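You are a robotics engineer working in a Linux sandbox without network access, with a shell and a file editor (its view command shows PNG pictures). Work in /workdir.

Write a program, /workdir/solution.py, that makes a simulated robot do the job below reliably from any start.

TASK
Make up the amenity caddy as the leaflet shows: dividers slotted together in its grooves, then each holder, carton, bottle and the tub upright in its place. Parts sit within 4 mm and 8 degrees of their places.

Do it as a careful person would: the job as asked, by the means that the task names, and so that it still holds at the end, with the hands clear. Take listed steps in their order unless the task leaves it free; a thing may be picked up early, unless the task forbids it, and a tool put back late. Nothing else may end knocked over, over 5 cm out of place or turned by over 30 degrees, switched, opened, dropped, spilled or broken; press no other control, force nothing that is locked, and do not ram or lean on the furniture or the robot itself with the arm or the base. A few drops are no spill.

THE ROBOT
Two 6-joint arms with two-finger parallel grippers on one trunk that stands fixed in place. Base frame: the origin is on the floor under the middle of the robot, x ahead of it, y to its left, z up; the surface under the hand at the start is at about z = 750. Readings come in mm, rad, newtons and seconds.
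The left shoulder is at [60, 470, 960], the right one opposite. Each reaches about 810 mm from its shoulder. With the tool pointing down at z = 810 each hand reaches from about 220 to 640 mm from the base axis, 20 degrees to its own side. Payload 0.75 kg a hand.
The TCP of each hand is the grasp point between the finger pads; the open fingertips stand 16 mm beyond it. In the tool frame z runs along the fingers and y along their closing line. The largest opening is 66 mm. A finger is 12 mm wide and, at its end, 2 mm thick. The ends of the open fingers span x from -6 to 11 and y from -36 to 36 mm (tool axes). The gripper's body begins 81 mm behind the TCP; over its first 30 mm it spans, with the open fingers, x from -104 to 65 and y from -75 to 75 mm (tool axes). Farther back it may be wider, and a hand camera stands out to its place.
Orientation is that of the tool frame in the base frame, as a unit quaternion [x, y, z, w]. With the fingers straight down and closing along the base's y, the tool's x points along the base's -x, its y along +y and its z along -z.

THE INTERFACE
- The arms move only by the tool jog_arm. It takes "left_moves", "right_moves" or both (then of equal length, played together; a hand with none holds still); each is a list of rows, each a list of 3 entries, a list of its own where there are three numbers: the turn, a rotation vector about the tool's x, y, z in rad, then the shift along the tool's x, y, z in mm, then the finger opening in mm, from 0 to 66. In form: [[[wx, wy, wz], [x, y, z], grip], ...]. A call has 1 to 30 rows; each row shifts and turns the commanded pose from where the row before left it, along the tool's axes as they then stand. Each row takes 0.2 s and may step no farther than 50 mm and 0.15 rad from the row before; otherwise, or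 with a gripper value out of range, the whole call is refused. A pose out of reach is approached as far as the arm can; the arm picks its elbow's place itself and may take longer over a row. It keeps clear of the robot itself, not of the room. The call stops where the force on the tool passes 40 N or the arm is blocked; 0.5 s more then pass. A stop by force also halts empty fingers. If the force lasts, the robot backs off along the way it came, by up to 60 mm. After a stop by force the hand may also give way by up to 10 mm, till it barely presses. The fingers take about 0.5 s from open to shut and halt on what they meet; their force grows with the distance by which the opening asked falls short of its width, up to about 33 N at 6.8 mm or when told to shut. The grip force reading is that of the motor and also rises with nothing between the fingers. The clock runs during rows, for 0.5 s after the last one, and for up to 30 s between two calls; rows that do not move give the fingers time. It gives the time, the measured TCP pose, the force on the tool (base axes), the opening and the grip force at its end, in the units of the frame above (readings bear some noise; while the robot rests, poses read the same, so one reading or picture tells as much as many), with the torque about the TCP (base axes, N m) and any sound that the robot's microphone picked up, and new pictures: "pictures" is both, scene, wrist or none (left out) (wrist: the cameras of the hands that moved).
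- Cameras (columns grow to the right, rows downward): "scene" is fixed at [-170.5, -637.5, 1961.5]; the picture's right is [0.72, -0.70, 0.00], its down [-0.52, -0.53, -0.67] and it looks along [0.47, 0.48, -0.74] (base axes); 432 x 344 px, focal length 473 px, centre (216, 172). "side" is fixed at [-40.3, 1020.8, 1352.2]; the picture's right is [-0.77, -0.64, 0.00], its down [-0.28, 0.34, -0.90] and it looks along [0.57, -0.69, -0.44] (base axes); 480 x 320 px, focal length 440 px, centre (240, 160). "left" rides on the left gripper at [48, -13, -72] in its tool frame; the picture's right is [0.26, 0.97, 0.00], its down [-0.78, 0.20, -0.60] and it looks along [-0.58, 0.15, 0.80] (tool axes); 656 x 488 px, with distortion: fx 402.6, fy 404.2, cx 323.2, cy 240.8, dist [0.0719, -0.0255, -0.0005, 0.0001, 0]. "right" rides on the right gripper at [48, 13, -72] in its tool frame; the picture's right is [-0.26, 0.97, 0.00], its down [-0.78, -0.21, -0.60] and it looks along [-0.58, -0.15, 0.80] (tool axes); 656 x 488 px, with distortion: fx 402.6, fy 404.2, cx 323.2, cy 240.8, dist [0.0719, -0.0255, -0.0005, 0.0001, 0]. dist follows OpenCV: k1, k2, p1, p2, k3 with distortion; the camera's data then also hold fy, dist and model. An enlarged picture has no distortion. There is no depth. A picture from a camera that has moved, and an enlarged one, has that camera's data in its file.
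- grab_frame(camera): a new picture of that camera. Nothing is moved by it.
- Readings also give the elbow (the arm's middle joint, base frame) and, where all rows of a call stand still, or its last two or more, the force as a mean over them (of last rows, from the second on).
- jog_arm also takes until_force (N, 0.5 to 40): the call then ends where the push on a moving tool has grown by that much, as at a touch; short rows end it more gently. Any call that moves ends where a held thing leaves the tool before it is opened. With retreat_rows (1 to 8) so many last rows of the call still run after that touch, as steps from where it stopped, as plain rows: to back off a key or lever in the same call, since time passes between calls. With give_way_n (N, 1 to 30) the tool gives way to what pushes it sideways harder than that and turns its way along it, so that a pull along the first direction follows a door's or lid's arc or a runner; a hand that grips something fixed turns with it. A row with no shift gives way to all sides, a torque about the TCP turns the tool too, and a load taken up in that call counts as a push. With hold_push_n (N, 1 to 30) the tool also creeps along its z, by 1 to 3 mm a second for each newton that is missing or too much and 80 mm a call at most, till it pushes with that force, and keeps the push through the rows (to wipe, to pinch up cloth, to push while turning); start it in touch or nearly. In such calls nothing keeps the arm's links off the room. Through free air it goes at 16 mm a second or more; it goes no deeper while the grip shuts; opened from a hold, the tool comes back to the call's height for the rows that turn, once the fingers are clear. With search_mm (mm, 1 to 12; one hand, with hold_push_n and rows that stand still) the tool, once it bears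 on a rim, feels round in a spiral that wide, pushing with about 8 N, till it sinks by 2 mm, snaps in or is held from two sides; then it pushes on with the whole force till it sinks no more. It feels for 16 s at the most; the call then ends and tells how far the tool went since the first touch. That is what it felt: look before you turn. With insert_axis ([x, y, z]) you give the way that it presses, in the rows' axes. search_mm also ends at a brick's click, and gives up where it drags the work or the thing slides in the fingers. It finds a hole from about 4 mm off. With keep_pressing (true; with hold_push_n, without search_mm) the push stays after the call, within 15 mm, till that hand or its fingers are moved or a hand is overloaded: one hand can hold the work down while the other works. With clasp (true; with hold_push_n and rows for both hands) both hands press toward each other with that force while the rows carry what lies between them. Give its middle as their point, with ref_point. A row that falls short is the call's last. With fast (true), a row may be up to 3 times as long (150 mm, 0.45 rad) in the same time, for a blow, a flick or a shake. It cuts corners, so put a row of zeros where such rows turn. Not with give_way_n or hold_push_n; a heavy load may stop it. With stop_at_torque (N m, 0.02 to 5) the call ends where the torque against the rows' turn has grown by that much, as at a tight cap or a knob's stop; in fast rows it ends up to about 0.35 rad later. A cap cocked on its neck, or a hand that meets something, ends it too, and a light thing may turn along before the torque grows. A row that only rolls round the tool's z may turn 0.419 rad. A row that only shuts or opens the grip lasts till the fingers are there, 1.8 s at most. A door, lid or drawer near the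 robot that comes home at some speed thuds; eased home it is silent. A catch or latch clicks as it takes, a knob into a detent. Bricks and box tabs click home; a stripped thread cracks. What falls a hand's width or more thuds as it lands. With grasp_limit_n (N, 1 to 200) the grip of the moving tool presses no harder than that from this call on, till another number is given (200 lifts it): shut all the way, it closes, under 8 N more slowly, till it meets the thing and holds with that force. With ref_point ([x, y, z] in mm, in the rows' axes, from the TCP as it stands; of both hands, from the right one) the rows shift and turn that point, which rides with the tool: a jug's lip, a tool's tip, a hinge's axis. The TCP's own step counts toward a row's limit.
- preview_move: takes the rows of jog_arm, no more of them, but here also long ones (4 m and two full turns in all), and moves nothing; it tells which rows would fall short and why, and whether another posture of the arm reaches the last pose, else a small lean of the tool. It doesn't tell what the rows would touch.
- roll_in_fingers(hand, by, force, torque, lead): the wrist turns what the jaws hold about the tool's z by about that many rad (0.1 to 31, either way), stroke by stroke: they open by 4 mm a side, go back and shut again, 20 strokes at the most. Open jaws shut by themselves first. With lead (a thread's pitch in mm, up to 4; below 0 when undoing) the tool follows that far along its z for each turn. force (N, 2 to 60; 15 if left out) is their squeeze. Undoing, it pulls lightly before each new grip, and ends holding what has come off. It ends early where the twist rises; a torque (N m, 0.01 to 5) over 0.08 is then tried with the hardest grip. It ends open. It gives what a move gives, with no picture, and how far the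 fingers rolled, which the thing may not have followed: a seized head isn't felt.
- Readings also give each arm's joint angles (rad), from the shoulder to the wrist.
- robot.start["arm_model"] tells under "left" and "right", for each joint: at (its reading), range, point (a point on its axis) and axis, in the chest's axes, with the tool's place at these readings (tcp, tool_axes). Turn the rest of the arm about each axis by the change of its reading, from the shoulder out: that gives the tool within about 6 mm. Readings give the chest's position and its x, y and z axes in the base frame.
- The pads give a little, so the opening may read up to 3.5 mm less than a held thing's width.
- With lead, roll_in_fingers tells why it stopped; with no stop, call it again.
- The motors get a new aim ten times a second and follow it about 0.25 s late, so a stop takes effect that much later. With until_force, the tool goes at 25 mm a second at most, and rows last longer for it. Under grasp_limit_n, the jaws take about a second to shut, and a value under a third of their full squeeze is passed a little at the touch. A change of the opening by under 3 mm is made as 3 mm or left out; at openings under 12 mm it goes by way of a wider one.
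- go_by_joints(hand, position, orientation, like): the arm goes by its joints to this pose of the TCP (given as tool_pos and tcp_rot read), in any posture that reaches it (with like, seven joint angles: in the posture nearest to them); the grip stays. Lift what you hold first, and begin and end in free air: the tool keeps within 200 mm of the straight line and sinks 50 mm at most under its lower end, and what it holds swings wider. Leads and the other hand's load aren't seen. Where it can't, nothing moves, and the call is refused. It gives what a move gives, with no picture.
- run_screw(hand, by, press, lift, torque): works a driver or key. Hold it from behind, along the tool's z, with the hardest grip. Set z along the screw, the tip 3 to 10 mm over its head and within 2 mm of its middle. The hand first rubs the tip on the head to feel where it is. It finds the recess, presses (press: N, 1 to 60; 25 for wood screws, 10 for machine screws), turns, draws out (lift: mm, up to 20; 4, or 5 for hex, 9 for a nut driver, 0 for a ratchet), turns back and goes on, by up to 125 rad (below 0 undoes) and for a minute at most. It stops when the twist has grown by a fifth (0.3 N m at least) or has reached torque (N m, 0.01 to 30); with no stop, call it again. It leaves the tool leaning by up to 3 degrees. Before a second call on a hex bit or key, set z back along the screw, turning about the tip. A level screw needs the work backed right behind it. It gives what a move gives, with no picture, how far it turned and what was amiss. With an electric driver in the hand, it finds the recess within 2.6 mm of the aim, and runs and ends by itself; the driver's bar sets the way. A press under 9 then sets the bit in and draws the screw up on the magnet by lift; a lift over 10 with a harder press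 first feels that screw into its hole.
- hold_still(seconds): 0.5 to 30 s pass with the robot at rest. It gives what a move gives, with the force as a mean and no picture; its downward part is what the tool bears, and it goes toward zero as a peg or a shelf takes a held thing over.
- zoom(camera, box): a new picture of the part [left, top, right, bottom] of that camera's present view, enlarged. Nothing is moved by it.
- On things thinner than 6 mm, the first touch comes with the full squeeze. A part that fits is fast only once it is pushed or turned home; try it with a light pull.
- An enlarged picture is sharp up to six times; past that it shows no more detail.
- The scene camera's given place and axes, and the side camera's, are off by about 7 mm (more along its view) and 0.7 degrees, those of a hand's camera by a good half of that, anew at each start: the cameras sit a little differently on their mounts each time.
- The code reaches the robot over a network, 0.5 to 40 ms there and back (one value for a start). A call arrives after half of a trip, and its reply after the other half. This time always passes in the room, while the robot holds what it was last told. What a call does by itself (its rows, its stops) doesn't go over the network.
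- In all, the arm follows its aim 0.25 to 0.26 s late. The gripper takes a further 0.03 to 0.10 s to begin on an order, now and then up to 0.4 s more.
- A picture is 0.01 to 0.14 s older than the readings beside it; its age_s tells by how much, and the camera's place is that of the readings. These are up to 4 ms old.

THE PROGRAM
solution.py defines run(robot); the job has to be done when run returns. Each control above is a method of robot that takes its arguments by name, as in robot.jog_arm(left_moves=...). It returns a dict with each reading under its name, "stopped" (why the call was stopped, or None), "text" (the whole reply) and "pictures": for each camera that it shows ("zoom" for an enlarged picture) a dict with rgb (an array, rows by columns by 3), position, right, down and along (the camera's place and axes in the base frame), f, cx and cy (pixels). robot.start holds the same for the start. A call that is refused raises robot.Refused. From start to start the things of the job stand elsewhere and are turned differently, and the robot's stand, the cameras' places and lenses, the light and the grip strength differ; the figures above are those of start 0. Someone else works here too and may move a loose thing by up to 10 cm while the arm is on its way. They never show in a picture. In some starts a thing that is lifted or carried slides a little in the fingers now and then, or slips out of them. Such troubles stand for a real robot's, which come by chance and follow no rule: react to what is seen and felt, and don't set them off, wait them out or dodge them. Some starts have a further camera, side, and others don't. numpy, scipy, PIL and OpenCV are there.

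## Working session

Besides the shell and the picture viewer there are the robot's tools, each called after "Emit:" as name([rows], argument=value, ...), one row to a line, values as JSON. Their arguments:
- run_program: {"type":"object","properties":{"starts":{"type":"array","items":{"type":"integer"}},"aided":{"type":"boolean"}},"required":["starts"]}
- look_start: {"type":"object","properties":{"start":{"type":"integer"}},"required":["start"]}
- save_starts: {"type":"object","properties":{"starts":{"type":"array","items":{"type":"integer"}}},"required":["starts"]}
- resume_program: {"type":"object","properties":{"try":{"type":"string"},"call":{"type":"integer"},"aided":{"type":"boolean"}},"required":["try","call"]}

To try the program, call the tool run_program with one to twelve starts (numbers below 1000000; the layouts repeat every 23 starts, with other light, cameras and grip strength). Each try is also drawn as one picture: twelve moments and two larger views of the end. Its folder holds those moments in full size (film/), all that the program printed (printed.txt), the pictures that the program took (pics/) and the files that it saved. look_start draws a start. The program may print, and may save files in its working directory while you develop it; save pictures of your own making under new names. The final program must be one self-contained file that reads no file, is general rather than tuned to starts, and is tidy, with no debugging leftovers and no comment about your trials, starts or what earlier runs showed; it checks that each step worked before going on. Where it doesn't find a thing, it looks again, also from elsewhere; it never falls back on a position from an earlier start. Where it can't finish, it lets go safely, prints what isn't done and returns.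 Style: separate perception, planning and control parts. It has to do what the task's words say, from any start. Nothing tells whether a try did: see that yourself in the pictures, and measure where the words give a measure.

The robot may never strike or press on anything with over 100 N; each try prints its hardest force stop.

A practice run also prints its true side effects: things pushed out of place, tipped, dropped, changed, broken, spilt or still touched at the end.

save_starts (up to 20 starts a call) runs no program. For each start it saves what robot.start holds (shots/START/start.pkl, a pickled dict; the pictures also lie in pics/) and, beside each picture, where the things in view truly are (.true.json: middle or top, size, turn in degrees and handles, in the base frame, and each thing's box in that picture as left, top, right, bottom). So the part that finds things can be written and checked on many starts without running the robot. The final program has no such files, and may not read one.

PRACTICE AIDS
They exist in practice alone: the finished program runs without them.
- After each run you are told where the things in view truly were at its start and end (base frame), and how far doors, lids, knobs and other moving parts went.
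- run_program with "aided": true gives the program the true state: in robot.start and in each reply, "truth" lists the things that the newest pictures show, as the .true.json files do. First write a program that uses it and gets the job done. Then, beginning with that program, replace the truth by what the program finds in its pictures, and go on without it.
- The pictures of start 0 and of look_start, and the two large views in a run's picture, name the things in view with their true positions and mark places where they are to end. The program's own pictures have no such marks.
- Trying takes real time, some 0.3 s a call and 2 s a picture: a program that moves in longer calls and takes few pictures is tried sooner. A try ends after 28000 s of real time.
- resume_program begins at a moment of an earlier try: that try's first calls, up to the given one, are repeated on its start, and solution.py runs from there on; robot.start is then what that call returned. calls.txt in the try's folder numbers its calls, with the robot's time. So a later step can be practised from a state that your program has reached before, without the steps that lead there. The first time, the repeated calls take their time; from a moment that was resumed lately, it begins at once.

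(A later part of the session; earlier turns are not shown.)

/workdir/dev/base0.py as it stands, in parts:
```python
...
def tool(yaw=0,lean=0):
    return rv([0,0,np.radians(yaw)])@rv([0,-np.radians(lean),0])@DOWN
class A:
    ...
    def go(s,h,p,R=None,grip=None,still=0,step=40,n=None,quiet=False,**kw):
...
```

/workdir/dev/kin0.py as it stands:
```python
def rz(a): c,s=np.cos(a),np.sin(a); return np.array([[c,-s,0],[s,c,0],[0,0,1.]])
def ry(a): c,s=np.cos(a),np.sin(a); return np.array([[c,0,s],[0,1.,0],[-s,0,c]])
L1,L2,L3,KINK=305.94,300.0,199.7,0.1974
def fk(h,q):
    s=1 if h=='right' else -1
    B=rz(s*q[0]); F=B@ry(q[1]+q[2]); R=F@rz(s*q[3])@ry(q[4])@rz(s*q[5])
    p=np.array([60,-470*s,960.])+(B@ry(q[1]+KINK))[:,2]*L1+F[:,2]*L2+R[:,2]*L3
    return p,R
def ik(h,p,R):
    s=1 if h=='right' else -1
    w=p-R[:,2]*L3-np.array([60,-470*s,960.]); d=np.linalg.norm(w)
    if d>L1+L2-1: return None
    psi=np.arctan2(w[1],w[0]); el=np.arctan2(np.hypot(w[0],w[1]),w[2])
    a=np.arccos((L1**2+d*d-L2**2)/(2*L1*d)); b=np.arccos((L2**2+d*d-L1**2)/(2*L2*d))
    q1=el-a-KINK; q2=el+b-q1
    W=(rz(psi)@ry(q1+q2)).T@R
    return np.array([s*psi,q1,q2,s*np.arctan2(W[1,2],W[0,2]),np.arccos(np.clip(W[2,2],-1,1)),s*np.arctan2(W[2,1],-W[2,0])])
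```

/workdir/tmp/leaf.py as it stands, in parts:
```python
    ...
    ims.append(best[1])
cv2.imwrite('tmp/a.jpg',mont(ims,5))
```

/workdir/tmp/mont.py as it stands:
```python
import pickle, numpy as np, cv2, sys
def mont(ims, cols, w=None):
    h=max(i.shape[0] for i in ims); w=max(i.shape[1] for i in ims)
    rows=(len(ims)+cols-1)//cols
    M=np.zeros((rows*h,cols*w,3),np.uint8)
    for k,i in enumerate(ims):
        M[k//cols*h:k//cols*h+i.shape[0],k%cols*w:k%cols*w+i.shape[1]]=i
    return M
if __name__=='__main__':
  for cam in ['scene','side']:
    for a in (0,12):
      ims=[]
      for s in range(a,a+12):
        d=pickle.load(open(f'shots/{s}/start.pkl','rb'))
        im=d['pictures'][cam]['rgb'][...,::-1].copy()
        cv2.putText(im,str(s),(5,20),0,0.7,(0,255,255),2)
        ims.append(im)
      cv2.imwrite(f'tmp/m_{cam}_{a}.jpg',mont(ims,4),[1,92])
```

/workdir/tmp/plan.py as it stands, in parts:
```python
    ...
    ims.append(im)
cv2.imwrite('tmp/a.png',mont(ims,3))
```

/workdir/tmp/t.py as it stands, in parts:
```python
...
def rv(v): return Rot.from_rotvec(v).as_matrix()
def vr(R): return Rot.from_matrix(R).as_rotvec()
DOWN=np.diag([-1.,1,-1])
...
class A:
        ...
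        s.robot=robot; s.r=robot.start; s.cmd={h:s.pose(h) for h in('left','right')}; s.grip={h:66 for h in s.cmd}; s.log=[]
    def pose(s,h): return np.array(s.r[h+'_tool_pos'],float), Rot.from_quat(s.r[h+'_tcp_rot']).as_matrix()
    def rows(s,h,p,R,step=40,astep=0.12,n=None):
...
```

Emit:
run_program(starts=[0,3,10,21], aided=true)

```text
start 0: the program ran to its end; ended at 45 s after 31 calls; force stops 0; side effects: none; picture: runs/006_start0/film.png
truly, at the start (base frame, mm): amenity caddy middle [527.0, -12.0, 772.0], turned -96.0 degrees; long divider middle [462.0, 290.0, 772.0], turned -90.0 degrees; short divider middle [402.0, 358.0, 772.0], turned -90.0 degrees; short divider middle [402.0, 222.0, 772.0], turned -90.0 degrees; bottle holder middle [542.0, 350.0, 779.0], turned -90.0 degrees; bottle holder middle [526.0, 237.0, 779.0], turned 66.0 degrees; orange shampoo bottle middle [557.0, -324.0, 802.0], turned -89.0 degrees; white conditioner bottle middle [554.0, -208.0, 802.0], turned -89.0 degrees; green shower gel bottle middle [559.0, -382.0, 802.0], turned -89.0 degrees; pink lotion bottle middle [556.0, -266.0, 802.0], turned -89.0 degrees; blue dental kit carton middle [420.0, -353.0, 789.0], turned -89.0 degrees; yellow shower cap carton middle [417.0, -243.0, 789.0], turned -89.0 degrees; purple soap carton middle [485.0, -237.0, 786.0], turned -89.0 degrees; teal cotton pad tub middle [492.0, -323.0, 792.0], turned 68.0 degrees; toiletries tray middle [487.0, -296.0, 755.0], turned -89.0 degrees; fittings tray middle [480.0, 290.0, 759.0], turned -90.0 degrees
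truly, at the end (base frame, mm): amenity caddy middle [527.0, -12.0, 772.0], turned -96.0 degrees; long divider middle [462.0, 290.0, 772.0], turned -90.0 degrees; short divider middle [402.0, 358.0, 772.0], turned -90.0 degrees; short divider middle [402.0, 222.0, 772.0], turned -90.0 degrees; bottle holder middle [542.0, 350.0, 779.0], turned -90.0 degrees; bottle holder middle [526.0, 237.0, 779.0], turned 66.0 degrees; orange shampoo bottle middle [557.0, -324.0, 802.0], turned -89.0 degrees; white conditioner bottle middle [554.0, -208.0, 802.0], turned -89.0 degrees; green shower gel bottle middle [559.0, -382.0, 802.0], turned -89.0 degrees; pink lotion bottle middle [556.0, -266.0, 802.0], turned -89.0 degrees; blue dental kit carton middle [420.0, -353.0, 789.0], turned -89.0 degrees; yellow shower cap carton middle [417.0, -243.0, 789.0], turned -89.0 degrees; purple soap carton middle [485.0, -237.0, 786.0], turned -89.0 degrees; teal cotton pad tub middle [492.0, -323.0, 792.0], turned 68.0 degrees; fittings tray middle [480.0, 290.0, 759.0], turned -90.0 degrees; toiletries tray middle [487.0, -296.0, 755.0], turned -89.0 degrees

start 3: the program ran to its end; ended at 44 s after 31 calls; force stops 0; side effects: none; picture: runs/006_start3/film.png
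truly, at the start (base frame, mm): amenity caddy middle [526.0, -13.0, 772.0], turned 90.0 degrees; long divider middle [467.0, 291.0, 772.0], turned -89.0 degrees; short divider middle [405.0, 358.0, 772.0], turned -89.0 degrees; short divider middle [408.0, 222.0, 772.0], turned -89.0 degrees; bottle holder middle [531.0, 350.0, 779.0], turned -98.0 degrees; bottle holder middle [547.0, 232.0, 779.0], turned -89.0 degrees; orange shampoo bottle middle [550.0, -324.0, 802.0], turned -90.0 degrees; white conditioner bottle middle [550.0, -208.0, 802.0], turned -90.0 degrees; green shower gel bottle middle [550.0, -382.0, 802.0], turned -90.0 degrees; pink lotion bottle middle [550.0, -266.0, 802.0], turned -90.0 degrees; blue dental kit carton middle [412.0, -350.0, 789.0], turned -90.0 degrees; yellow shower cap carton middle [412.0, -240.0, 789.0], turned -90.0 degrees; purple soap carton middle [472.0, -227.0, 786.0], turned -138.0 degrees; teal cotton pad tub middle [480.0, -350.0, 792.0], turned -90.0 degrees; toiletries tray middle [480.0, -295.0, 755.0], turned -90.0 degrees; fittings tray middle [484.0, 291.0, 759.0], turned -89.0 degrees
truly, at the end (base frame, mm): amenity caddy middle [526.0, -13.0, 772.0], turned 90.0 degrees; long divider middle [467.0, 291.0, 772.0], turned -89.0 degrees; short divider middle [405.0, 358.0, 772.0], turned -89.0 degrees; short divider middle [408.0, 222.0, 772.0], turned -89.0 degrees; bottle holder middle [531.0, 350.0, 779.0], turned -98.0 degrees; bottle holder middle [547.0, 232.0, 779.0], turned -89.0 degrees; orange shampoo bottle middle [550.0, -324.0, 802.0], turned -90.0 degrees; white conditioner bottle middle [550.0, -208.0, 802.0], turned -90.0 degrees; green shower gel bottle middle [550.0, -382.0, 802.0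], turned -90.0 degrees; pink lotion bottle middle [550.0, -266.0, 802.0], turned -90.0 degrees; blue dental kit carton middle [412.0, -350.0, 789.0], turned -90.0 degrees; yellow shower cap carton middle [412.0, -240.0, 789.0], turned -90.0 degrees; purple soap carton middle [472.0, -227.0, 786.0], turned -138.0 degrees; teal cotton pad tub middle [480.0, -350.0, 792.0], turned -90.0 degrees; fittings tray middle [484.0, 291.0, 759.0], turned -89.0 degrees; toiletries tray middle [480.0, -295.0, 755.0], turned -90.0 degrees

start 10: the program ran to its end; ended at 45 s after 31 calls; force stops 0; side effects: none; picture: runs/006_start10/film.png
truly, at the start (base frame, mm): amenity caddy middle [566.0, 43.0, 772.0], turned -99.0 degrees; long divider middle [512.0, 340.0, 772.0], turned -90.0 degrees; short divider middle [452.0, 408.0, 772.0], turned -90.0 degrees; short divider middle [452.0, 272.0, 772.0], turned -90.0 degrees; bottle holder middle [591.0, 357.0, 779.0], turned -89.0 degrees; bottle holder middle [580.0, 239.0, 779.0], turned 173.0 degrees; orange shampoo bottle middle [600.0, -274.0, 802.0], turned -90.0 degrees; white conditioner bottle middle [600.0, -158.0, 802.0], turned -90.0 degrees; green shower gel bottle middle [600.0, -332.0, 802.0], turned -90.0 degrees; pink lotion bottle middle [543.0, -230.0, 802.0], turned 130.0 degrees; blue dental kit carton middle [462.0, -300.0, 789.0], turned -90.0 degrees; yellow shower cap carton middle [462.0, -190.0, 789.0], turned -90.0 degrees; purple soap carton middle [535.0, -165.0, 786.0], turned 151.0 degrees; teal cotton pad tub middle [526.0, -320.0, 792.0], turned -2.0 degrees; toiletries tray middle [530.0, -245.0, 755.0], turned -90.0 degrees; fittings tray middle [530.0, 340.0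, 759.0], turned -90.0 degrees
truly, at the end (base frame, mm): amenity caddy middle [566.0, 43.0, 772.0], turned -99.0 degrees; long divider middle [512.0, 340.0, 772.0], turned -90.0 degrees; short divider middle [452.0, 408.0, 772.0], turned -90.0 degrees; short divider middle [452.0, 272.0, 772.0], turned -90.0 degrees; bottle holder middle [591.0, 357.0, 779.0], turned -89.0 degrees; bottle holder middle [580.0, 239.0, 779.0], turned 173.0 degrees; orange shampoo bottle middle [600.0, -274.0, 802.0], turned -90.0 degrees; white conditioner bottle middle [600.0, -158.0, 802.0], turned -90.0 degrees; green shower gel bottle middle [600.0, -332.0, 802.0], turned -90.0 degrees; pink lotion bottle middle [543.0, -230.0, 802.0], turned 130.0 degrees; blue dental kit carton middle [462.0, -300.0, 789.0], turned -90.0 degrees; yellow shower cap carton middle [462.0, -190.0, 789.0], turned -90.0 degrees; purple soap carton middle [535.0, -165.0, 786.0], turned 151.0 degrees; teal cotton pad tub middle [526.0, -320.0, 792.0], turned -2.0 degrees; fittings tray middle [530.0, 340.0, 759.0], turned -90.0 degrees; toiletries tray middle [530.0, -245.0, 755.0], turned -90.0 degrees

start 21: the program ran to its end; ended at 46 s after 31 calls; force stops 0; side effects: none; picture: runs/006_start21/film.png
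truly, at the start (base frame, mm): amenity caddy middle [500.0, 44.0, 772.0], turned -100.0 degrees; long divider middle [462.0, 340.0, 772.0], turned -90.0 degrees; short divider middle [402.0, 408.0, 772.0], turned -90.0 degrees; short divider middle [402.0, 272.0, 772.0], turned -90.0 degrees; bottle holder middle [525.0, 390.0, 779.0], turned 64.0 degrees; bottle holder middle [542.0, 280.0, 779.0], turned -90.0 degrees; orange shampoo bottle middle [558.0, -289.0, 802.0], turned -88.0 degrees; white conditioner bottle middle [555.0, -173.0, 802.0], turned -88.0 degrees; green shower gel bottle middle [560.0, -347.0, 802.0], turned -88.0 degrees; pink lotion bottle middle [557.0, -231.0, 802.0], turned -88.0 degrees; blue dental kit carton middle [421.0, -319.0, 789.0], turned -88.0 degrees; yellow shower cap carton middle [418.0, -209.0, 789.0], turned -88.0 degrees; purple soap carton middle [486.0, -202.0, 786.0], turned -88.0 degrees; teal cotton pad tub middle [494.0, -283.0, 792.0], turned 63.0 degrees; fittings tray middle [480.0, 340.0, 759.0], turned -90.0 degrees; folded teal t-shirt middle [505.0, -548.0, 781.0], turned -89.0 degrees
truly, at the end (base frame, mm): amenity caddy middle [500.0, 44.0, 772.0], turned -100.0 degrees; long divider middle [462.0, 340.0, 772.0], turned -90.0 degrees; short divider middle [402.0, 408.0, 772.0], turned -90.0 degrees; short divider middle [402.0, 272.0, 772.0], turned -90.0 degrees; bottle holder middle [525.0, 390.0, 779.0], turned 64.0 degrees; bottle holder middle [542.0, 280.0, 779.0], turned -90.0 degrees; orange shampoo bottle middle [558.0, -289.0, 802.0], turned -88.0 degrees; white conditioner bottle middle [555.0, -173.0, 802.0], turned -88.0 degrees; green shower gel bottle middle [560.0, -347.0, 802.0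], turned -88.0 degrees; pink lotion bottle middle [557.0, -231.0, 802.0], turned -88.0 degrees; blue dental kit carton middle [421.0, -319.0, 789.0], turned -88.0 degrees; yellow shower cap carton middle [418.0, -209.0, 789.0], turned -88.0 degrees; purple soap carton middle [486.0, -202.0, 786.0], turned -88.0 degrees; teal cotton pad tub middle [494.0, -283.0, 792.0], turned 63.0 degrees; fittings tray middle [480.0, 340.0, 759.0], turned -90.0 degrees; toiletries tray middle [487.0, -262.0, 755.0], turned -88.0 degrees
```

```bash
cd /workdir; ls runs; cat dev/base0.py dev/kin0.py > dev/k.py; cat > tmp/h.py <<'E'
import sys,glob; sys.path.insert(0,'dev')
from k import *
for f in sorted(glob.glob('runs/*/hyst.pkl')):
    L=pickle.load(open(f,'rb')); print(f)
    for h in('left','right'):
        qc=np.array([ik(h,*l['cmd'][h]) for l in L]); qm=np.array([np.delete(l['r'][h+'_joint angles'],2) for l in L])
        e=(qc-qm)*1000; sg=np.array([1,-1,1,1,-1,1.])
        up=e[4:7].mean(0); dn=e[12:17].mean(0)
        print(h,'d',(up-dn)/2*sg,'bias',(up+dn)/2,'sd',e[12:17].std(0))
        if 'start0' in f and h=='left': print(np.round(e*sg).astype(int).T)
E
python3 tmp/h.py
```

```text
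003_start0
004_start0
005_start0
006_start0
006_start10
006_start21
006_start3
runs/006_start0/hyst.pkl
left d [ 3.13 18.33  7.3   3.1   2.83  3.23] bias [ 1.   -4.39  0.17 -3.71 -1.94  4.83] sd [1.02 1.26 2.06 1.17 1.67 2.32]
[[ -5   3   1   1   3   4   4  -3  -1   0   0  -4  -2  -1  -3  -3  -4   3   2   4   4   3   3]
 [ 23  25  25  24  22  24  22  10  -2 -12 -16 -12 -15 -15 -15 -13 -12   0  12  22  23  25  23]
 [  7  10   6  10   6   8   7  -3 -10  -4  -9  -6  -7  -9 -10  -8  -4   8   9   7   7  12   8]
 [ -6  -7   0   2  -2   0  -1  -6  -5  -9  -5  -3  -8  -8  -8  -7  -5   0  -4  -8  -3  -5  -3]
 [  7   8   3   6   4   6   4   1  -3   3  -4   0   0   0  -3  -3   1   8   6   4   5  10   5]
 [  1   3  -1   1   7   7   9   2   0   1   4  -2   1  -2   5   2   0   7   9  10   8  12   3]]
right d [ 3.4  17.63  8.4   2.13  4.6   3.23] bias [ 0.07 -9.09  2.07  1.92 -3.51  0.83] sd [1.94 1.36 2.23 2.06 1.72 4.02]
runs/006_start10/hyst.pkl
left d [ 1.03 18.03  7.73  2.7   4.7   1.03] bias [ 0.1  -5.69  3.4  -2.31 -2.41  3.03] sd [1.36 2.8  3.12 1.62 3.61 4.32]
right d [ 3.43 17.57  5.13  3.07  3.63  3.37] bias [-0.3  -8.82  4.    1.65 -5.14 -1.64] sd [1.47 1.17 2.15 2.71 2.15 3.14]
runs/006_start21/hyst.pkl
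left d [ 2.8  17.5   8.17  2.5   6.77  4.83] bias [ 1.67 -7.55  1.64 -4.11 -1.68  3.23] sd [0.8  2.   3.52 2.1  2.93 1.9 ]
right d [ 2.   19.37 10.13  2.73  6.    2.9 ] bias [ -0.53 -25.02  -2.    13.32  -4.11  -3.5 ] sd [1.41 1.62 1.36 2.14 1.26 3.31]
runs/006_start3/hyst.pkl
left d [ 1.8  17.4   6.67  6.53  3.6   2.13] bias [-1.33 -3.65  0.14 -2.48  0.49 -1.07] sd [2.94 1.94 2.45 2.73 2.23 2.94]
right d [ 2.07 19.93  9.77  4.2   6.33  3.17] bias [-0.26 -9.79  3.04  1.19 -5.44 -0.44] sd [2.86 1.94 3.71 2.42 2.83 2.61]
```

```bash
cd /workdir; cat > tmp/h2.py <<'E'
import sys,glob; sys.path.insert(0,'dev'); sys.path.insert(0,'tmp')
from k import *
from mont import mont
for f in sorted(glob.glob('runs/006*/hyst.pkl')):
    L=pickle.load(open(f,'rb')); S=pickle.load(open(f.replace('hyst','shots'),'rb'))
    st=S['start']
    for h in('left','right'):
        p0=np.array(st[h+'_tool_pos']); R0=Rot.from_quat(st[h+'_tcp_rot']).as_matrix()
        C=DOWN@R0.T
        qc=np.array([ik(h,p0+C@(l['cmd'][h][0]-p0),C@l['cmd'][h][1]) for l in L[:23]]); qm=np.array([ik(h,np.array(l['r'][h+'_tool_pos']),Rot.from_quat(l['r'][h+'_tcp_rot']).as_matrix()) for l in L[:23]])
        e=(qc-qm)*1000; up=e[4:7].mean(0); dn=e[12:17].mean(0)
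        print(h,np.degrees(vr(C)),st[h+'_force'],'bias',(up+dn)/2,'d',abs(up-dn)/2,'sd',e[12:17].std(0))
S=pickle.load(open('runs/006_start10/shots.pkl','rb'))
ims=[cv2.resize(s['pictures'][h]['rgb'][...,::-1],None,fx=0.6,fy=0.6,interpolation=cv2.INTER_AREA) for s in S['shots'] for h in('left','right')]
cv2.imwrite('tmp/a.jpg',mont(ims,4))
E
python3 tmp/h2.py
```

```text
left [-0.46 -0.46  0.  ] [-0.1, 0.0, 0.9] bias [  0.89  -6.24   5.48  -4.06 -15.59   6.4 ] d [ 3.14 18.17  7.67  3.1   3.44  2.66] sd [1.04 0.72 1.25 0.99 1.16 1.92]
right [ 0.34 -0.46 -0.11] [-0.4, -0.1, -0.2] bias [  0.57 -12.29   5.22  -0.7  -12.79   4.86] d [ 3.44 18.16  9.13  1.24  5.35  3.88] sd [1.5  0.96 2.02 2.05 2.03 3.93]
left [-0.46 -0.46  0.  ] [-0.7, 0.1, 0.0] bias [  0.47  -7.84   8.05  -3.81 -15.04   4.83] d [ 1.5  17.83  7.71  1.74  4.9   1.35] sd [1.59 3.1  3.17 1.88 3.22 4.18]
right [ 0.34 -0.46 -0.23] [-0.5, -0.4, -0.2] bias [ -0.17 -10.07   5.18  -0.75 -13.43   3.94] d [ 3.43 17.16  5.26  2.27  4.12  3.61] sd [1.46 0.97 2.02 2.63 1.66 2.43]
left [-0.57 -0.34  0.11] [1.1, 0.7, 0.7] bias [  0.76 -10.23   7.29  -2.79 -15.12   4.56] d [ 2.72 17.58  8.48  2.23  6.99  4.15] sd [0.91 2.16 3.51 2.17 3.57 1.57]
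right [-1.26 -0.57 -0.92] [-0.5, 0.9, -0.2] bias [-11.7    3.4   -7.26 -13.02 -15.61   9.54] d [ 1.83 18.65 10.62  1.83  7.19  3.4 ] sd [0.98 1.47 2.38 1.72 1.77 2.8 ]
left [-0.57 -0.46  0.23] [0.3, 0.8, 0.1] bias [ -0.73  -7.64  10.08  -2.92 -16.54   5.08] d [ 2.07 17.12  6.44  5.64  3.56  2.14] sd [2.15 1.2  1.83 2.11 1.88 2.67]
right [ 0.23 -0.57 -0.11] [0.7, 0.2, 0.5] bias [  0.52 -10.43   4.32  -4.08 -13.88   4.04] d [ 2.44 19.75  9.43  3.08  5.27  3.36] sd [2.41 1.47 2.72 1.97 2.15 2.73]
```

View /workdir/tmp/a.jpg

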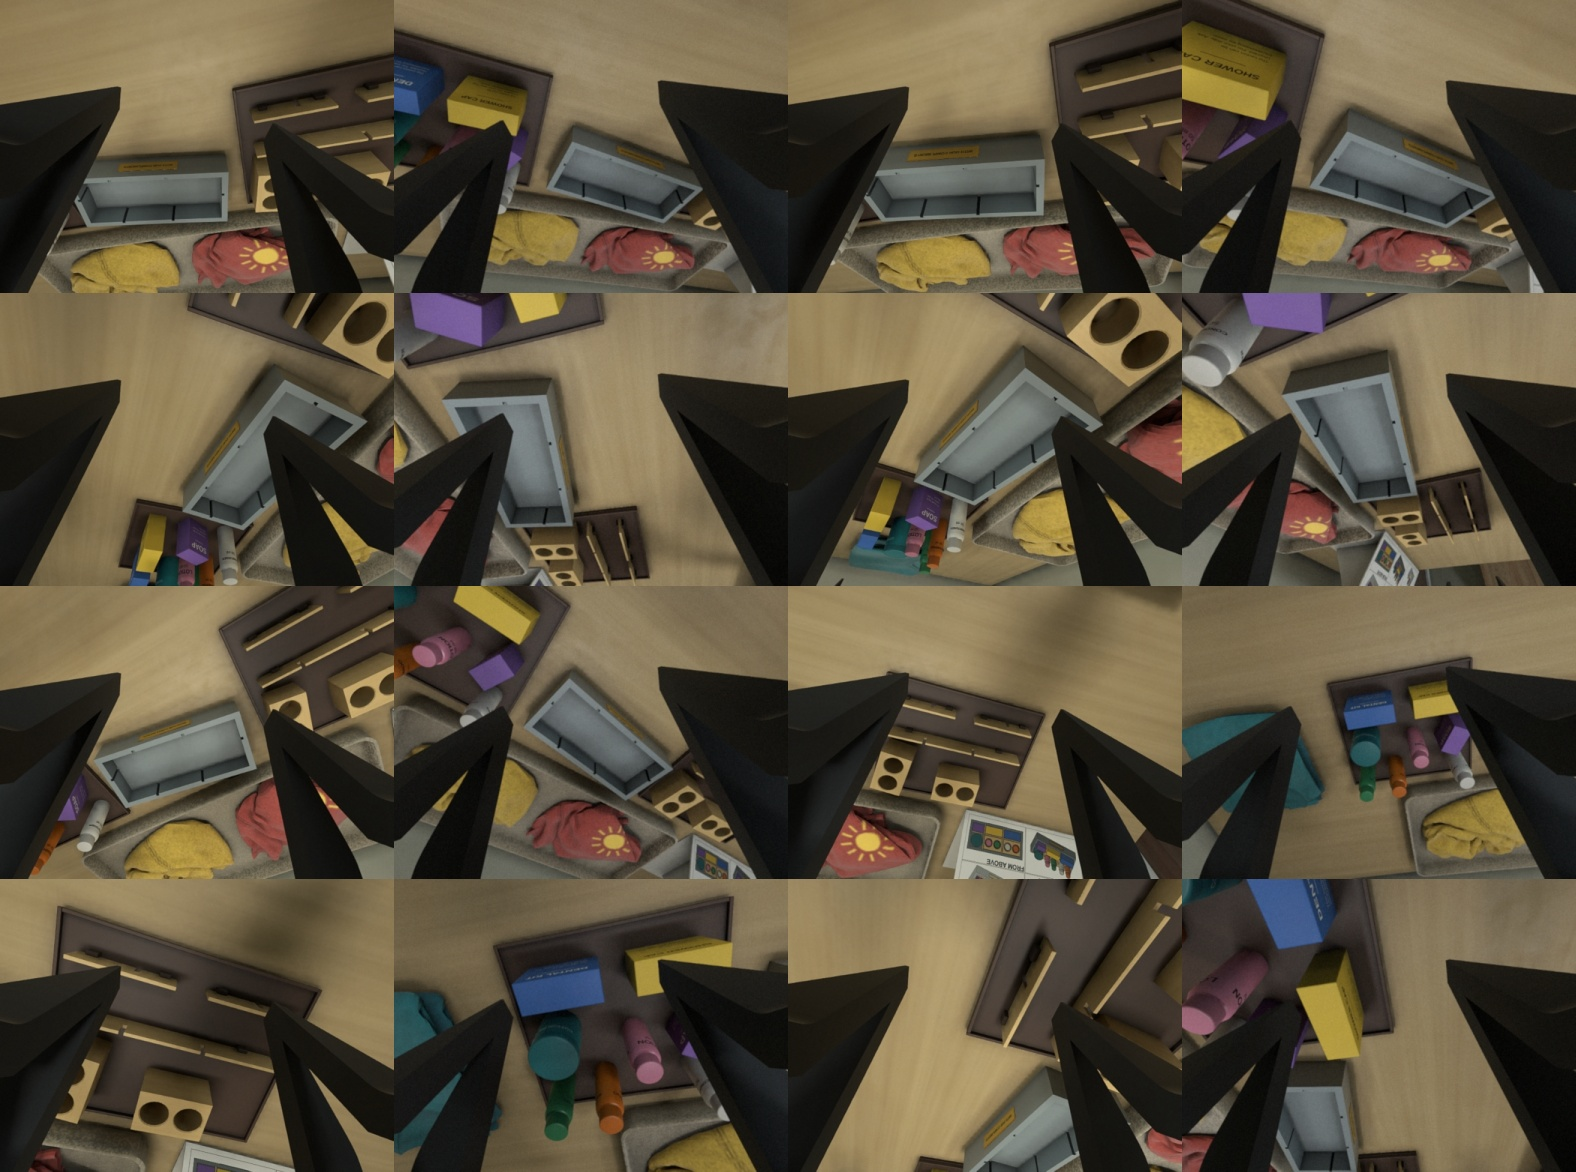

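```bash
cd /workdir; cat dev/base0.py dev/kin0.py > solution.py; cat >> solution.py <<'E'
def proj(p,X):
    d=np.array(X)-p['position']; return np.array([p['cx']+p['f']*(d@p['right'])/(d@p['along']),p['cy']+p['f']*(d@p['down'])/(d@p['along'])])
def run(robot):
    a=A(robot); out={}
    def z(name,cam,c,w):
        h=w*(2/3 if cam=='side' else .744)
        r=robot.zoom(camera=cam,box=[int(c[0]-w/2),int(c[1]-h/2),int(c[0]+w/2),int(c[1]+h/2)]); out[name]=(r['pictures']['zoom'],a.r)
    side=robot.start['pictures']['side']
    p=np.array([300,200,870.]); v=side['position']-p; v/=np.linalg.norm(v)
    zt=np.array([0,0,-1.])+v*v[2]; zt/=np.linalg.norm(zt)
    R=np.stack([v,np.cross(zt,v),zt],1)
    a.go('right',[330,-250,1000],tool(0,0),quiet=True)
    for g in(66,52,32,4):
        a.go('left',p,R,grip=g,still=3,quiet=True)
        z(f'g{g}','side',proj(side,p-zt*35),110)
    R2=R@rz(np.pi/2)
    a.go('left',p,R2,grip=32,still=3); z('gy','side',proj(side,p-zt*50),150)
    a.go('left',[430,170,950],tool(-60,0),grip=66,still=2,pictures='wrist'); out['l0']=(a.r['pictures']['left'],a.r)
    a.go('left',[420,290,900],tool(0,-5),grip=66,still=2,pictures='wrist'); out['l1']=(a.r['pictures']['left'],a.r)
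    a.go('left',[310,290,860],tool(0,10),grip=66,still=2,pictures='wrist'); out['l2']=(a.r['pictures']['left'],a.r)
    a.go('left',[310,300,1000],tool(0,0),quiet=True)
    a.go('right',[480,-110,950],tool(70,-10),still=2,pictures='wrist'); out['r0']=(a.r['pictures']['right'],a.r)
    pic=a.r['pictures']['right']
    for k,X in enumerate([(505,-133,790),(530,108,780),(570,-70,780),(580,20,780)]): z(f'rz{k}','right',proj(pic,X),130)
    z('b','side',proj(side,[554,-208,805]),80)
    a.go('right',[420,-130,930],tool(0,0),quiet=True)
    a.go('right',[470,-110,870],tool(-60,30),still=2,pictures='wrist'); out['r1']=(a.r['pictures']['right'],a.r)
    pickle.dump(out,open('geo.pkl','wb'))
E
```

```text
(no output)
```

Emit:
run_program(starts=[0])

```text
start 0: the program ran to its end; ended at 31 s after 23 calls; force stops 0; side effects: none; picture: runs/007_start0/film.png
truly, at the start (base frame, mm): amenity caddy middle [527.0, -12.0, 772.0], turned -96.0 degrees; long divider middle [462.0, 290.0, 772.0], turned -90.0 degrees; short divider middle [402.0, 358.0, 772.0], turned -90.0 degrees; short divider middle [402.0, 222.0, 772.0], turned -90.0 degrees; bottle holder middle [542.0, 350.0, 779.0], turned -90.0 degrees; bottle holder middle [526.0, 237.0, 779.0], turned 66.0 degrees; orange shampoo bottle middle [557.0, -324.0, 802.0], turned -89.0 degrees; white conditioner bottle middle [554.0, -208.0, 802.0], turned -89.0 degrees; green shower gel bottle middle [559.0, -382.0, 802.0], turned -89.0 degrees; pink lotion bottle middle [556.0, -266.0, 802.0], turned -89.0 degrees; blue dental kit carton middle [420.0, -353.0, 789.0], turned -89.0 degrees; yellow shower cap carton middle [417.0, -243.0, 789.0], turned -89.0 degrees; purple soap carton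 middle [485.0, -237.0, 786.0], turned -89.0 degrees; teal cotton pad tub middle [492.0, -323.0, 792.0], turned 68.0 degrees; toiletries tray middle [487.0, -296.0, 755.0], turned -89.0 degrees; fittings tray middle [480.0, 290.0, 759.0], turned -90.0 degrees
truly, at the end (base frame, mm): amenity caddy middle [527.0, -12.0, 772.0], turned -96.0 degrees; long divider middle [462.0, 290.0, 772.0], turned -90.0 degrees; short divider middle [402.0, 358.0, 772.0], turned -90.0 degrees; short divider middle [402.0, 222.0, 772.0], turned -90.0 degrees; bottle holder middle [542.0, 350.0, 779.0], turned -90.0 degrees; bottle holder middle [526.0, 237.0, 779.0], turned 66.0 degrees; orange shampoo bottle middle [557.0, -324.0, 802.0], turned -89.0 degrees; white conditioner bottle middle [554.0, -208.0, 802.0], turned -89.0 degrees; green shower gel bottle middle [559.0, -382.0, 802.0], turned -89.0 degrees; pink lotion bottle middle [556.0, -266.0, 802.0], turned -89.0 degrees; blue dental kit carton middle [420.0, -353.0, 789.0], turned -89.0 degrees; yellow shower cap carton middle [417.0, -243.0, 789.0], turned -89.0 degrees; purple soap carton middle [485.0, -237.0, 786.0], turned -89.0 degrees; teal cotton pad tub middle [492.0, -323.0, 792.0], turned 68.0 degrees; toiletries tray middle [487.0, -296.0, 755.0], turned -89.0 degrees; fittings tray middle [480.0, 290.0, 759.0], turned -90.0 degrees
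t=12.6 left cmd [300. 200. 870.] err [ 1.9 -1.1  5. ] [-0.6  -0.63  0.57] F [1.1, -2.0, 2.9] op 32.0  (4.4s)
t=16.6 left cmd [430. 170. 950.] err [ -3.6   1.  -15. ] [ 1.    2.2  -0.51] F [0.8, -0.7, -3.7] op 66.0  (6.6s)
t=19.4 left cmd [420. 290. 900.] err [-0.3 -1.3 -8. ] [ 0.09  1.54 -0.58] F [8.6, -4.7, -1.3] op 66.0  (5.4s)
t=20.9 left cmd [310. 290. 860.] err [ 2.  -0.4 -2.3] [0.34 0.94 0.03] F [7.7, -4.7, -2.0] op 66.0  (4.3s)
t=25.1 right cmd [ 480. -110.  950.] err [-5.  -6.7  4.5] [ 0.41 -0.37 -2.99] F [-5.2, -5.2, -1.1] op 66.0  (5.3s)
t=31.0 right cmd [ 470. -110.  870.] err [-5.5 -5.7  2.7] [ 0.37 -0.2  -2.65] F [-11.4, -15.6, -1.1] op 66.0  (6.0s)
```

```bash
cd /workdir; cat > tmp/g.py <<'E'
import sys,glob; sys.path.insert(0,'dev'); sys.path.insert(0,'tmp')
from k import *
from mont import mont
G=pickle.load(open('runs/007_start0/geo.pkl','rb'))
ims=[]
for k in['g66','g52','g32','g4','gy']:
    p,r=G[k]; P=np.array(r['left_tool_pos']); R=Rot.from_quat(r['left_tcp_rot']).as_matrix()
    u,v=np.meshgrid(np.arange(-110,110,.4),np.arange(-110,40,.4))
    X=P+u[...,None]*R[:,1 if k!='gy' else 0]+v[...,None]*R[:,2]; d=X-p['position']
    im=cv2.remap(p['rgb'][...,::-1].copy(),(p['cx']+p['f']*(d@p['right'])/(d@p['along'])).astype('f4'),(p['cy']+p['f']*(d@p['down'])/(d@p['along'])).astype('f4'),cv2.INTER_CUBIC)
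    im=(255*(im/255.)**0.6).astype('u1')
    for a in range(-100,101,20):
        for b in range(-100,31,20): cv2.circle(im,(int((a+110)/.4),int((b+110)/.4)),1 if a or b else 3,(0,0,255),-1)
    ims.append(im); print(k,r['left_opening'])
ims.append(G['b'][0]['rgb'][...,::-1])
cv2.imwrite('tmp/a.jpg',mont(ims,3),[1,95])
cv2.imwrite('tmp/b.jpg',mont([G[k][0]['rgb'][...,::-1] for k in['l1','l2','r0','rz0','rz1','rz2','rz3','r1','l0']],3),[1,92])
E
python3 tmp/g.py
```

```text
g66 66.0
g52 52.0
g32 32.0
g4 4.0
gy 32.0
```

View /workdir/tmp/a.jpg

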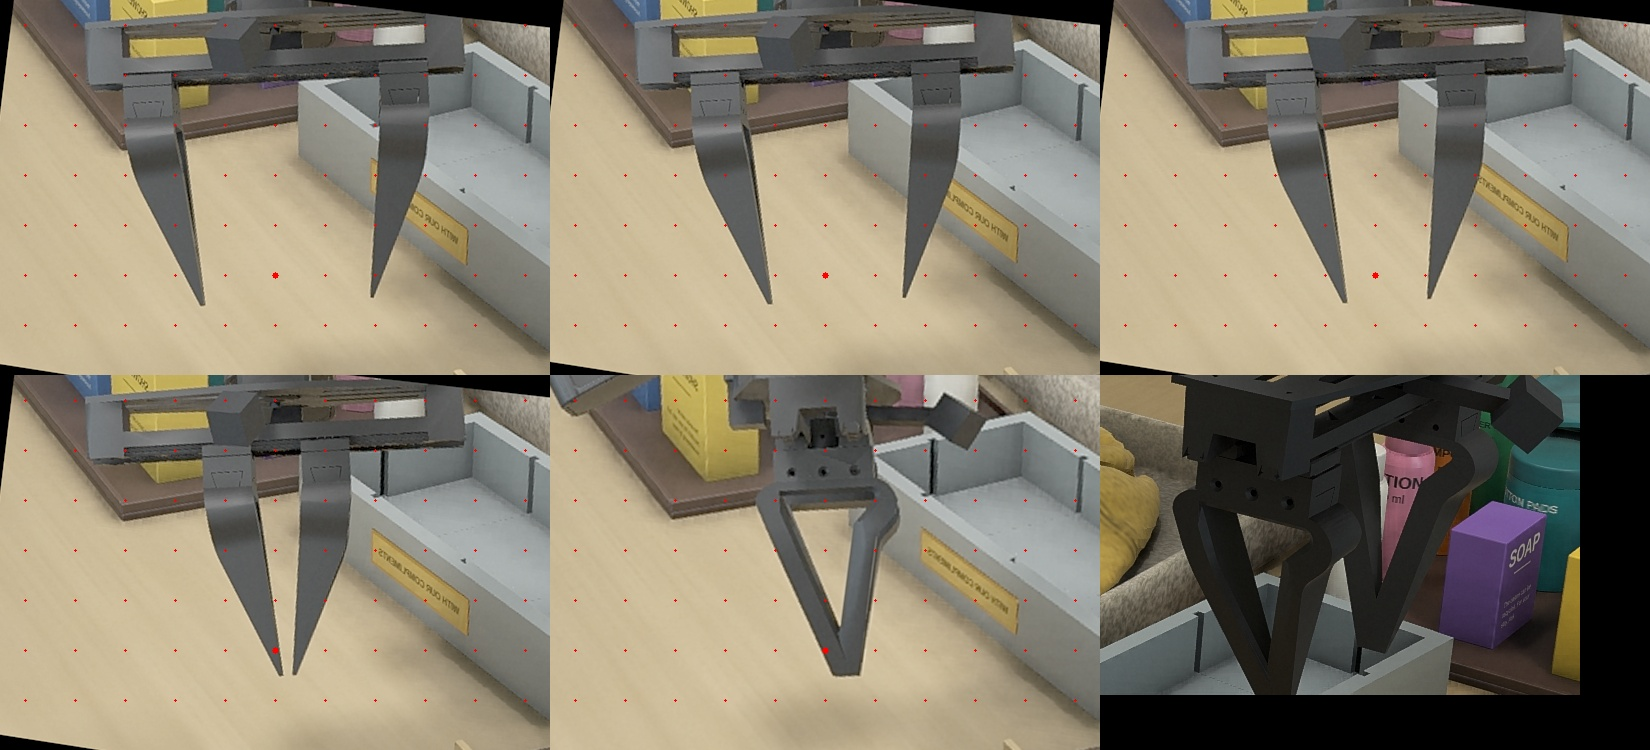

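View /workdir/tmp/b.jpg

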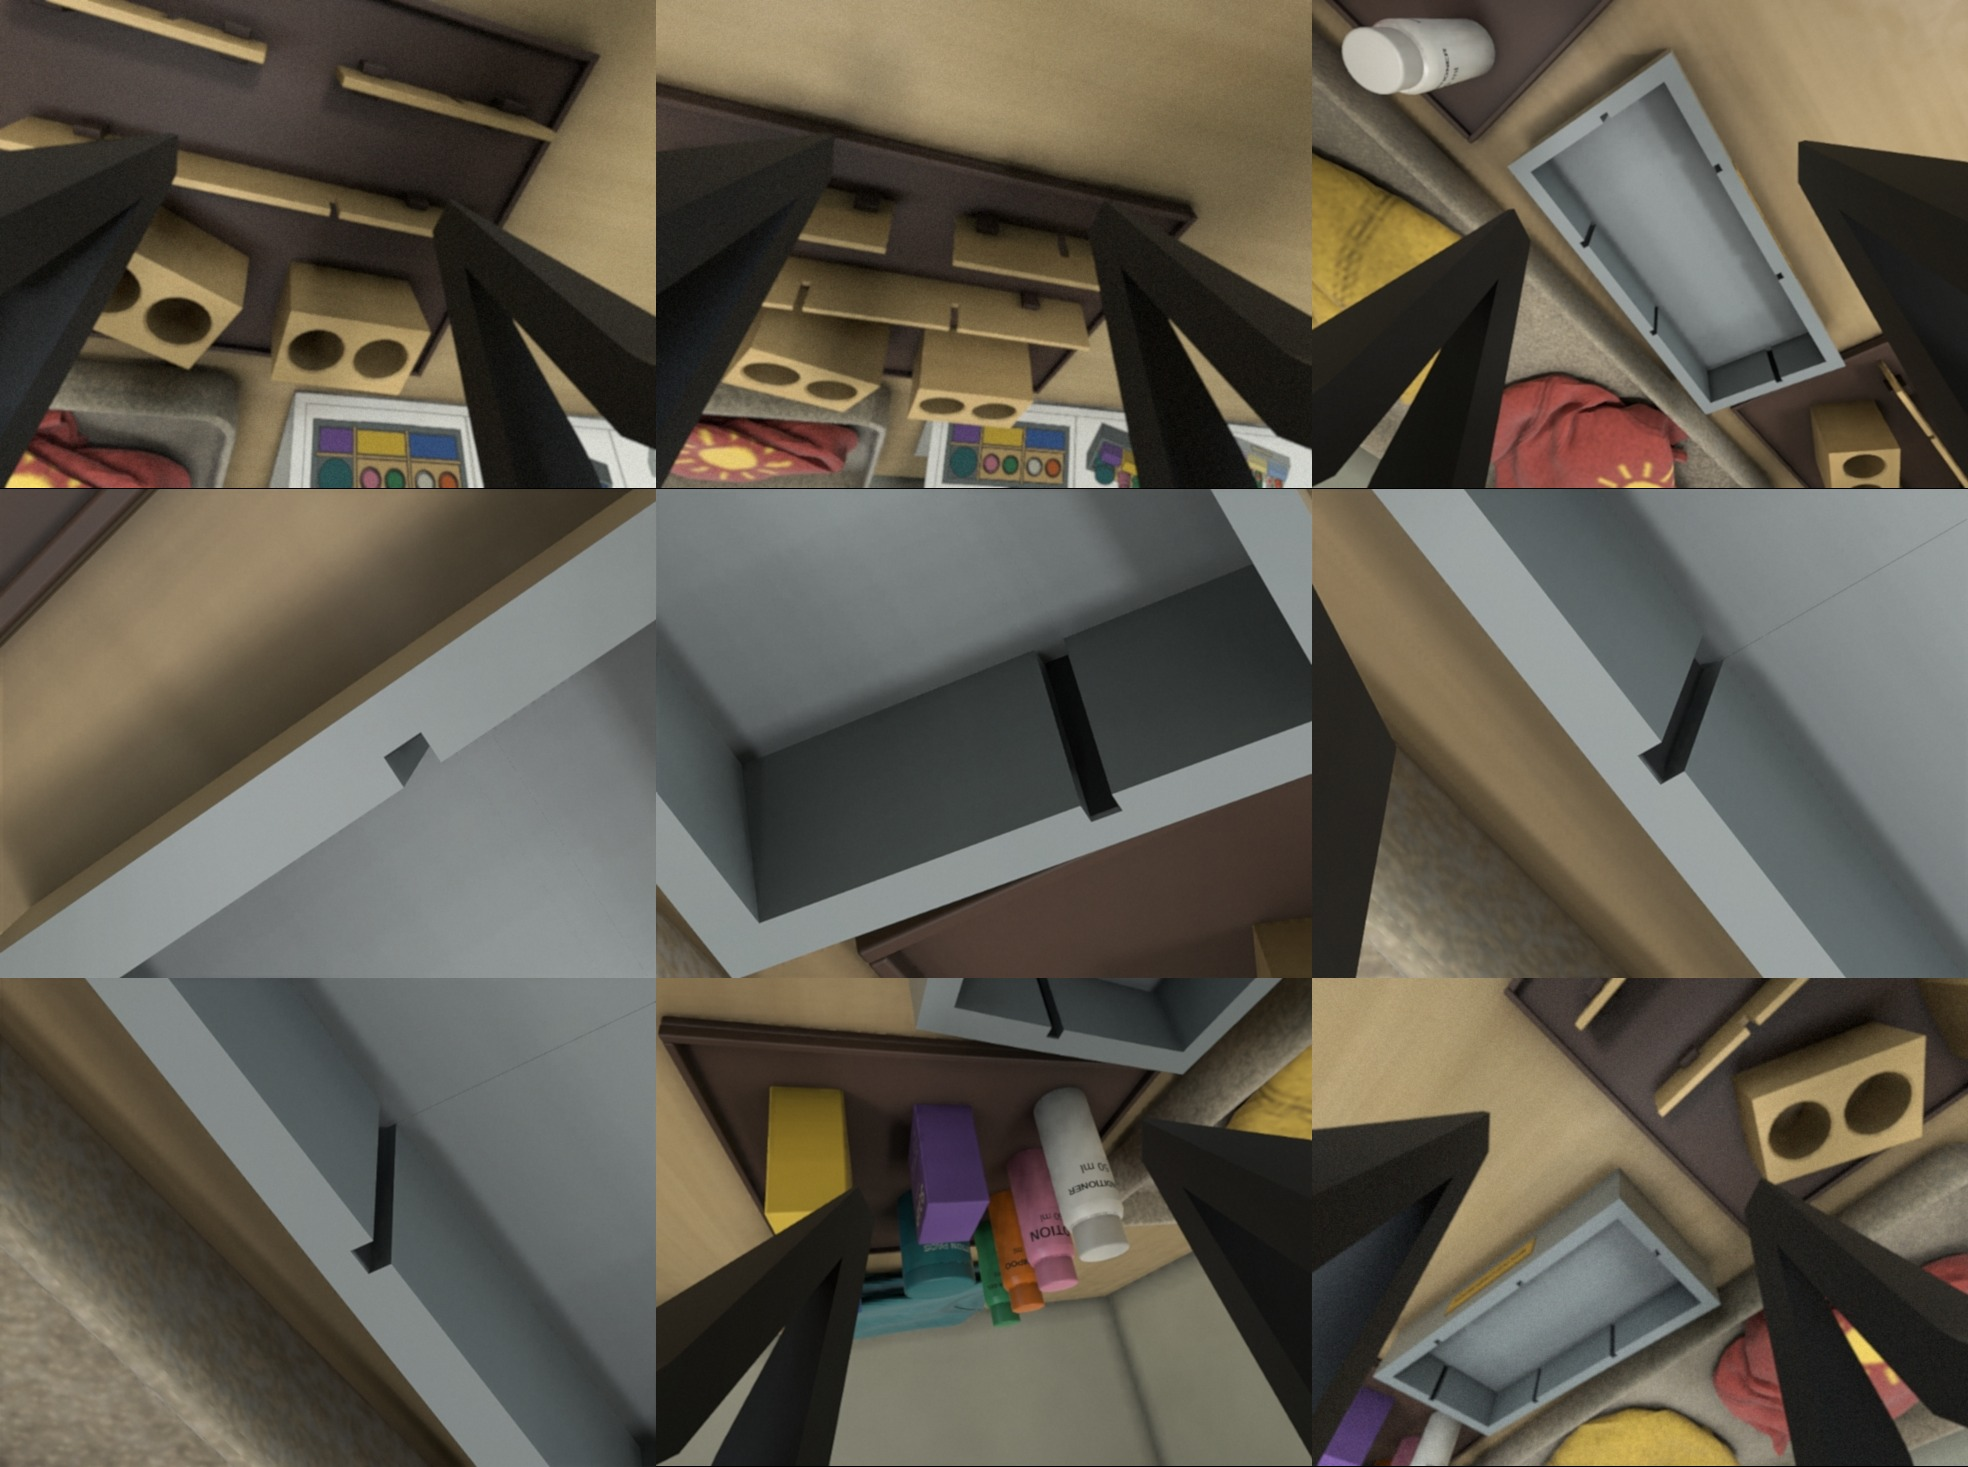

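```bash
cd /workdir; cat > tmp/meas.py <<'E'
import sys,glob; sys.path.insert(0,'dev'); sys.path.insert(0,'tmp')
from k import *
from mont import mont
from scipy.optimize import least_squares
G=pickle.load(open('runs/007_start0/geo.pkl','rb'))
def proj(p,R,t,X):
    c=(X-t)@R; x,y=c[...,0]/c[...,2],c[...,1]/c[...,2]
    if 'dist' in p:
        k1,k2,p1,p2,_=p['dist']; r=x*x+y*y; g=1+k1*r+k2*r*r
        x,y=x*g+2*p1*x*y+p2*(r+2*x*x),y*g+p1*(r+2*y*y)+2*p2*x*y
    return np.stack([p['cx']-.5+p['f']*x,p['cy']-.5+p.get('fy',p['f'])*y],-1)
def pnp(p,X,uv,R0,t0):
    f=lambda v:(proj(p,rv(v[:3])@R0,t0+v[3:],X)-uv).ravel()
    s=least_squares(f,np.zeros(6)); return rv(s.x[:3])@R0,t0+s.x[3:],s.fun
def edges(p,R,t,segs,rad=3):
    out=[]; g=p['rgb'].astype('f4')
    for a,b in segs:
        a,b=np.array(a,float),np.array(b,float)
        X=a+np.linspace(.05,.95,120)[:,None]*(b-a); u=proj(p,R,t,X); d=proj(p,R,t,X+(b-a)*.001)-u; d/=np.linalg.norm(d,axis=1)[:,None]; n=d[:,::-1]*[1,-1]
        ok=(u>rad+3).all(1)&(u<[650-rad,482-rad]).all(1)
        if not ok.any(): continue
        X,u,n=X[ok],u[ok],n[ok]; o=np.arange(-rad,rad+.01,.25)
        P=(u[:,None]+o[:,None]*n[:,None]).astype('f4'); c=cv2.remap(cv2.GaussianBlur(g,(0,0),.8),P[...,0],P[...,1],cv2.INTER_CUBIC)
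        m=np.linalg.norm(c[:,6:]-c[:,:-6],axis=2); k=o[3:-3][m.argmax(1)]
        out+=[(p,x,uu+kk*nn,nn) for x,uu,kk,nn in zip(X,u,k,n)]
    return out
def refine(ps,R,t,segs):
    for it in range(3):
        E=[edges(p,R,t,segs,3 if 'dist' in p else 9) for p in ps]
        A=[(e[0][0],np.array([i[1] for i in e]),np.array([i[2] for i in e]),np.array([i[3] for i in e])) for e in E if e]
        f=lambda v:np.concatenate([((proj(p,rv(v[:3])@R,t+v[3:],X)-u)*n).sum(1) for p,X,u,n in A])
        s=least_squares(f,np.zeros(6),loss='cauchy',f_scale=.4); R,t=rv(s.x[:3])@R,t+s.x[3:]
    print('med',np.median(abs(s.fun))); return R,t
def rect(p,R,t,o,eu,ev,nu,nv,mm,grid):
    u,v=np.meshgrid(np.arange(nu)*mm,np.arange(nv)*mm); X=np.array(o)+u[...,None]*np.array(eu)+v[...,None]*np.array(ev)
    P=proj(p,R,t,X).astype('f4'); im=cv2.remap(p['rgb'][...,::-1].copy(),P[...,0],P[...,1],cv2.INTER_CUBIC)
    for a in np.arange(0,nu*mm,grid):
        for b in np.arange(0,nv*mm,grid): im[int(round(b/mm))%nv,int(round(a/mm))%nu]=(0,0,255)
    return im
def cam(p,c,yaw):
    Ro=rz(np.radians(yaw)); return Ro.T@np.stack([p['right'],p['down'],p['along']],1),Ro.T@(p['position']-c)
if __name__=='__main__':
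    p=G['r0'][0]; R0,t0=cam(p,np.array([527,-12,750]),-96)
    X=np.array([[126,-58,44],[126,58,44],[-126,58,44],[-126,-58,44.]]); uv=np.array([[359,51],[196,165],[395,414],[532,365.]])
    R,t,f=pnp(p,X,uv,R0,t0)
    R,t=refine([p],R,t,[(X[i],X[i-1]) for i in range(4)])
    print(t-t0,np.degrees(vr(R@R0.T)))
    ims=[rect(G['rz0'][0],R,t,[110,-22,44],[1,0,0],[0,1,0],400,400,.05,1),rect(G['rz1'][0],R,t,[-130,-22,44],[1,0,0],[0,1,0],400,400,.05,1),
     rect(G['rz2'][0],R,t,[45,42,44],[1,0,0],[0,1,0],400,400,.05,1),rect(G['rz3'][0],R,t,[-42,42,44],[1,0,0],[0,1,0],400,400,.05,1),
     rect(G['rz1'][0],R,t,[-117,-30,46],[0,1,0],[0,0,-1],400,400,.125,2),rect(G['rz2'][0],R,t,[30,49,46],[1,0,0],[0,0,-1],400,400,.125,2)]
    cv2.imwrite('tmp/a.png',mont(ims,3))
E
python3 tmp/meas.py
```

```text
med 0.24284561499465773
[ 2.66 -0.08 -7.44] [ 1.73  0.28 -1.35]
```

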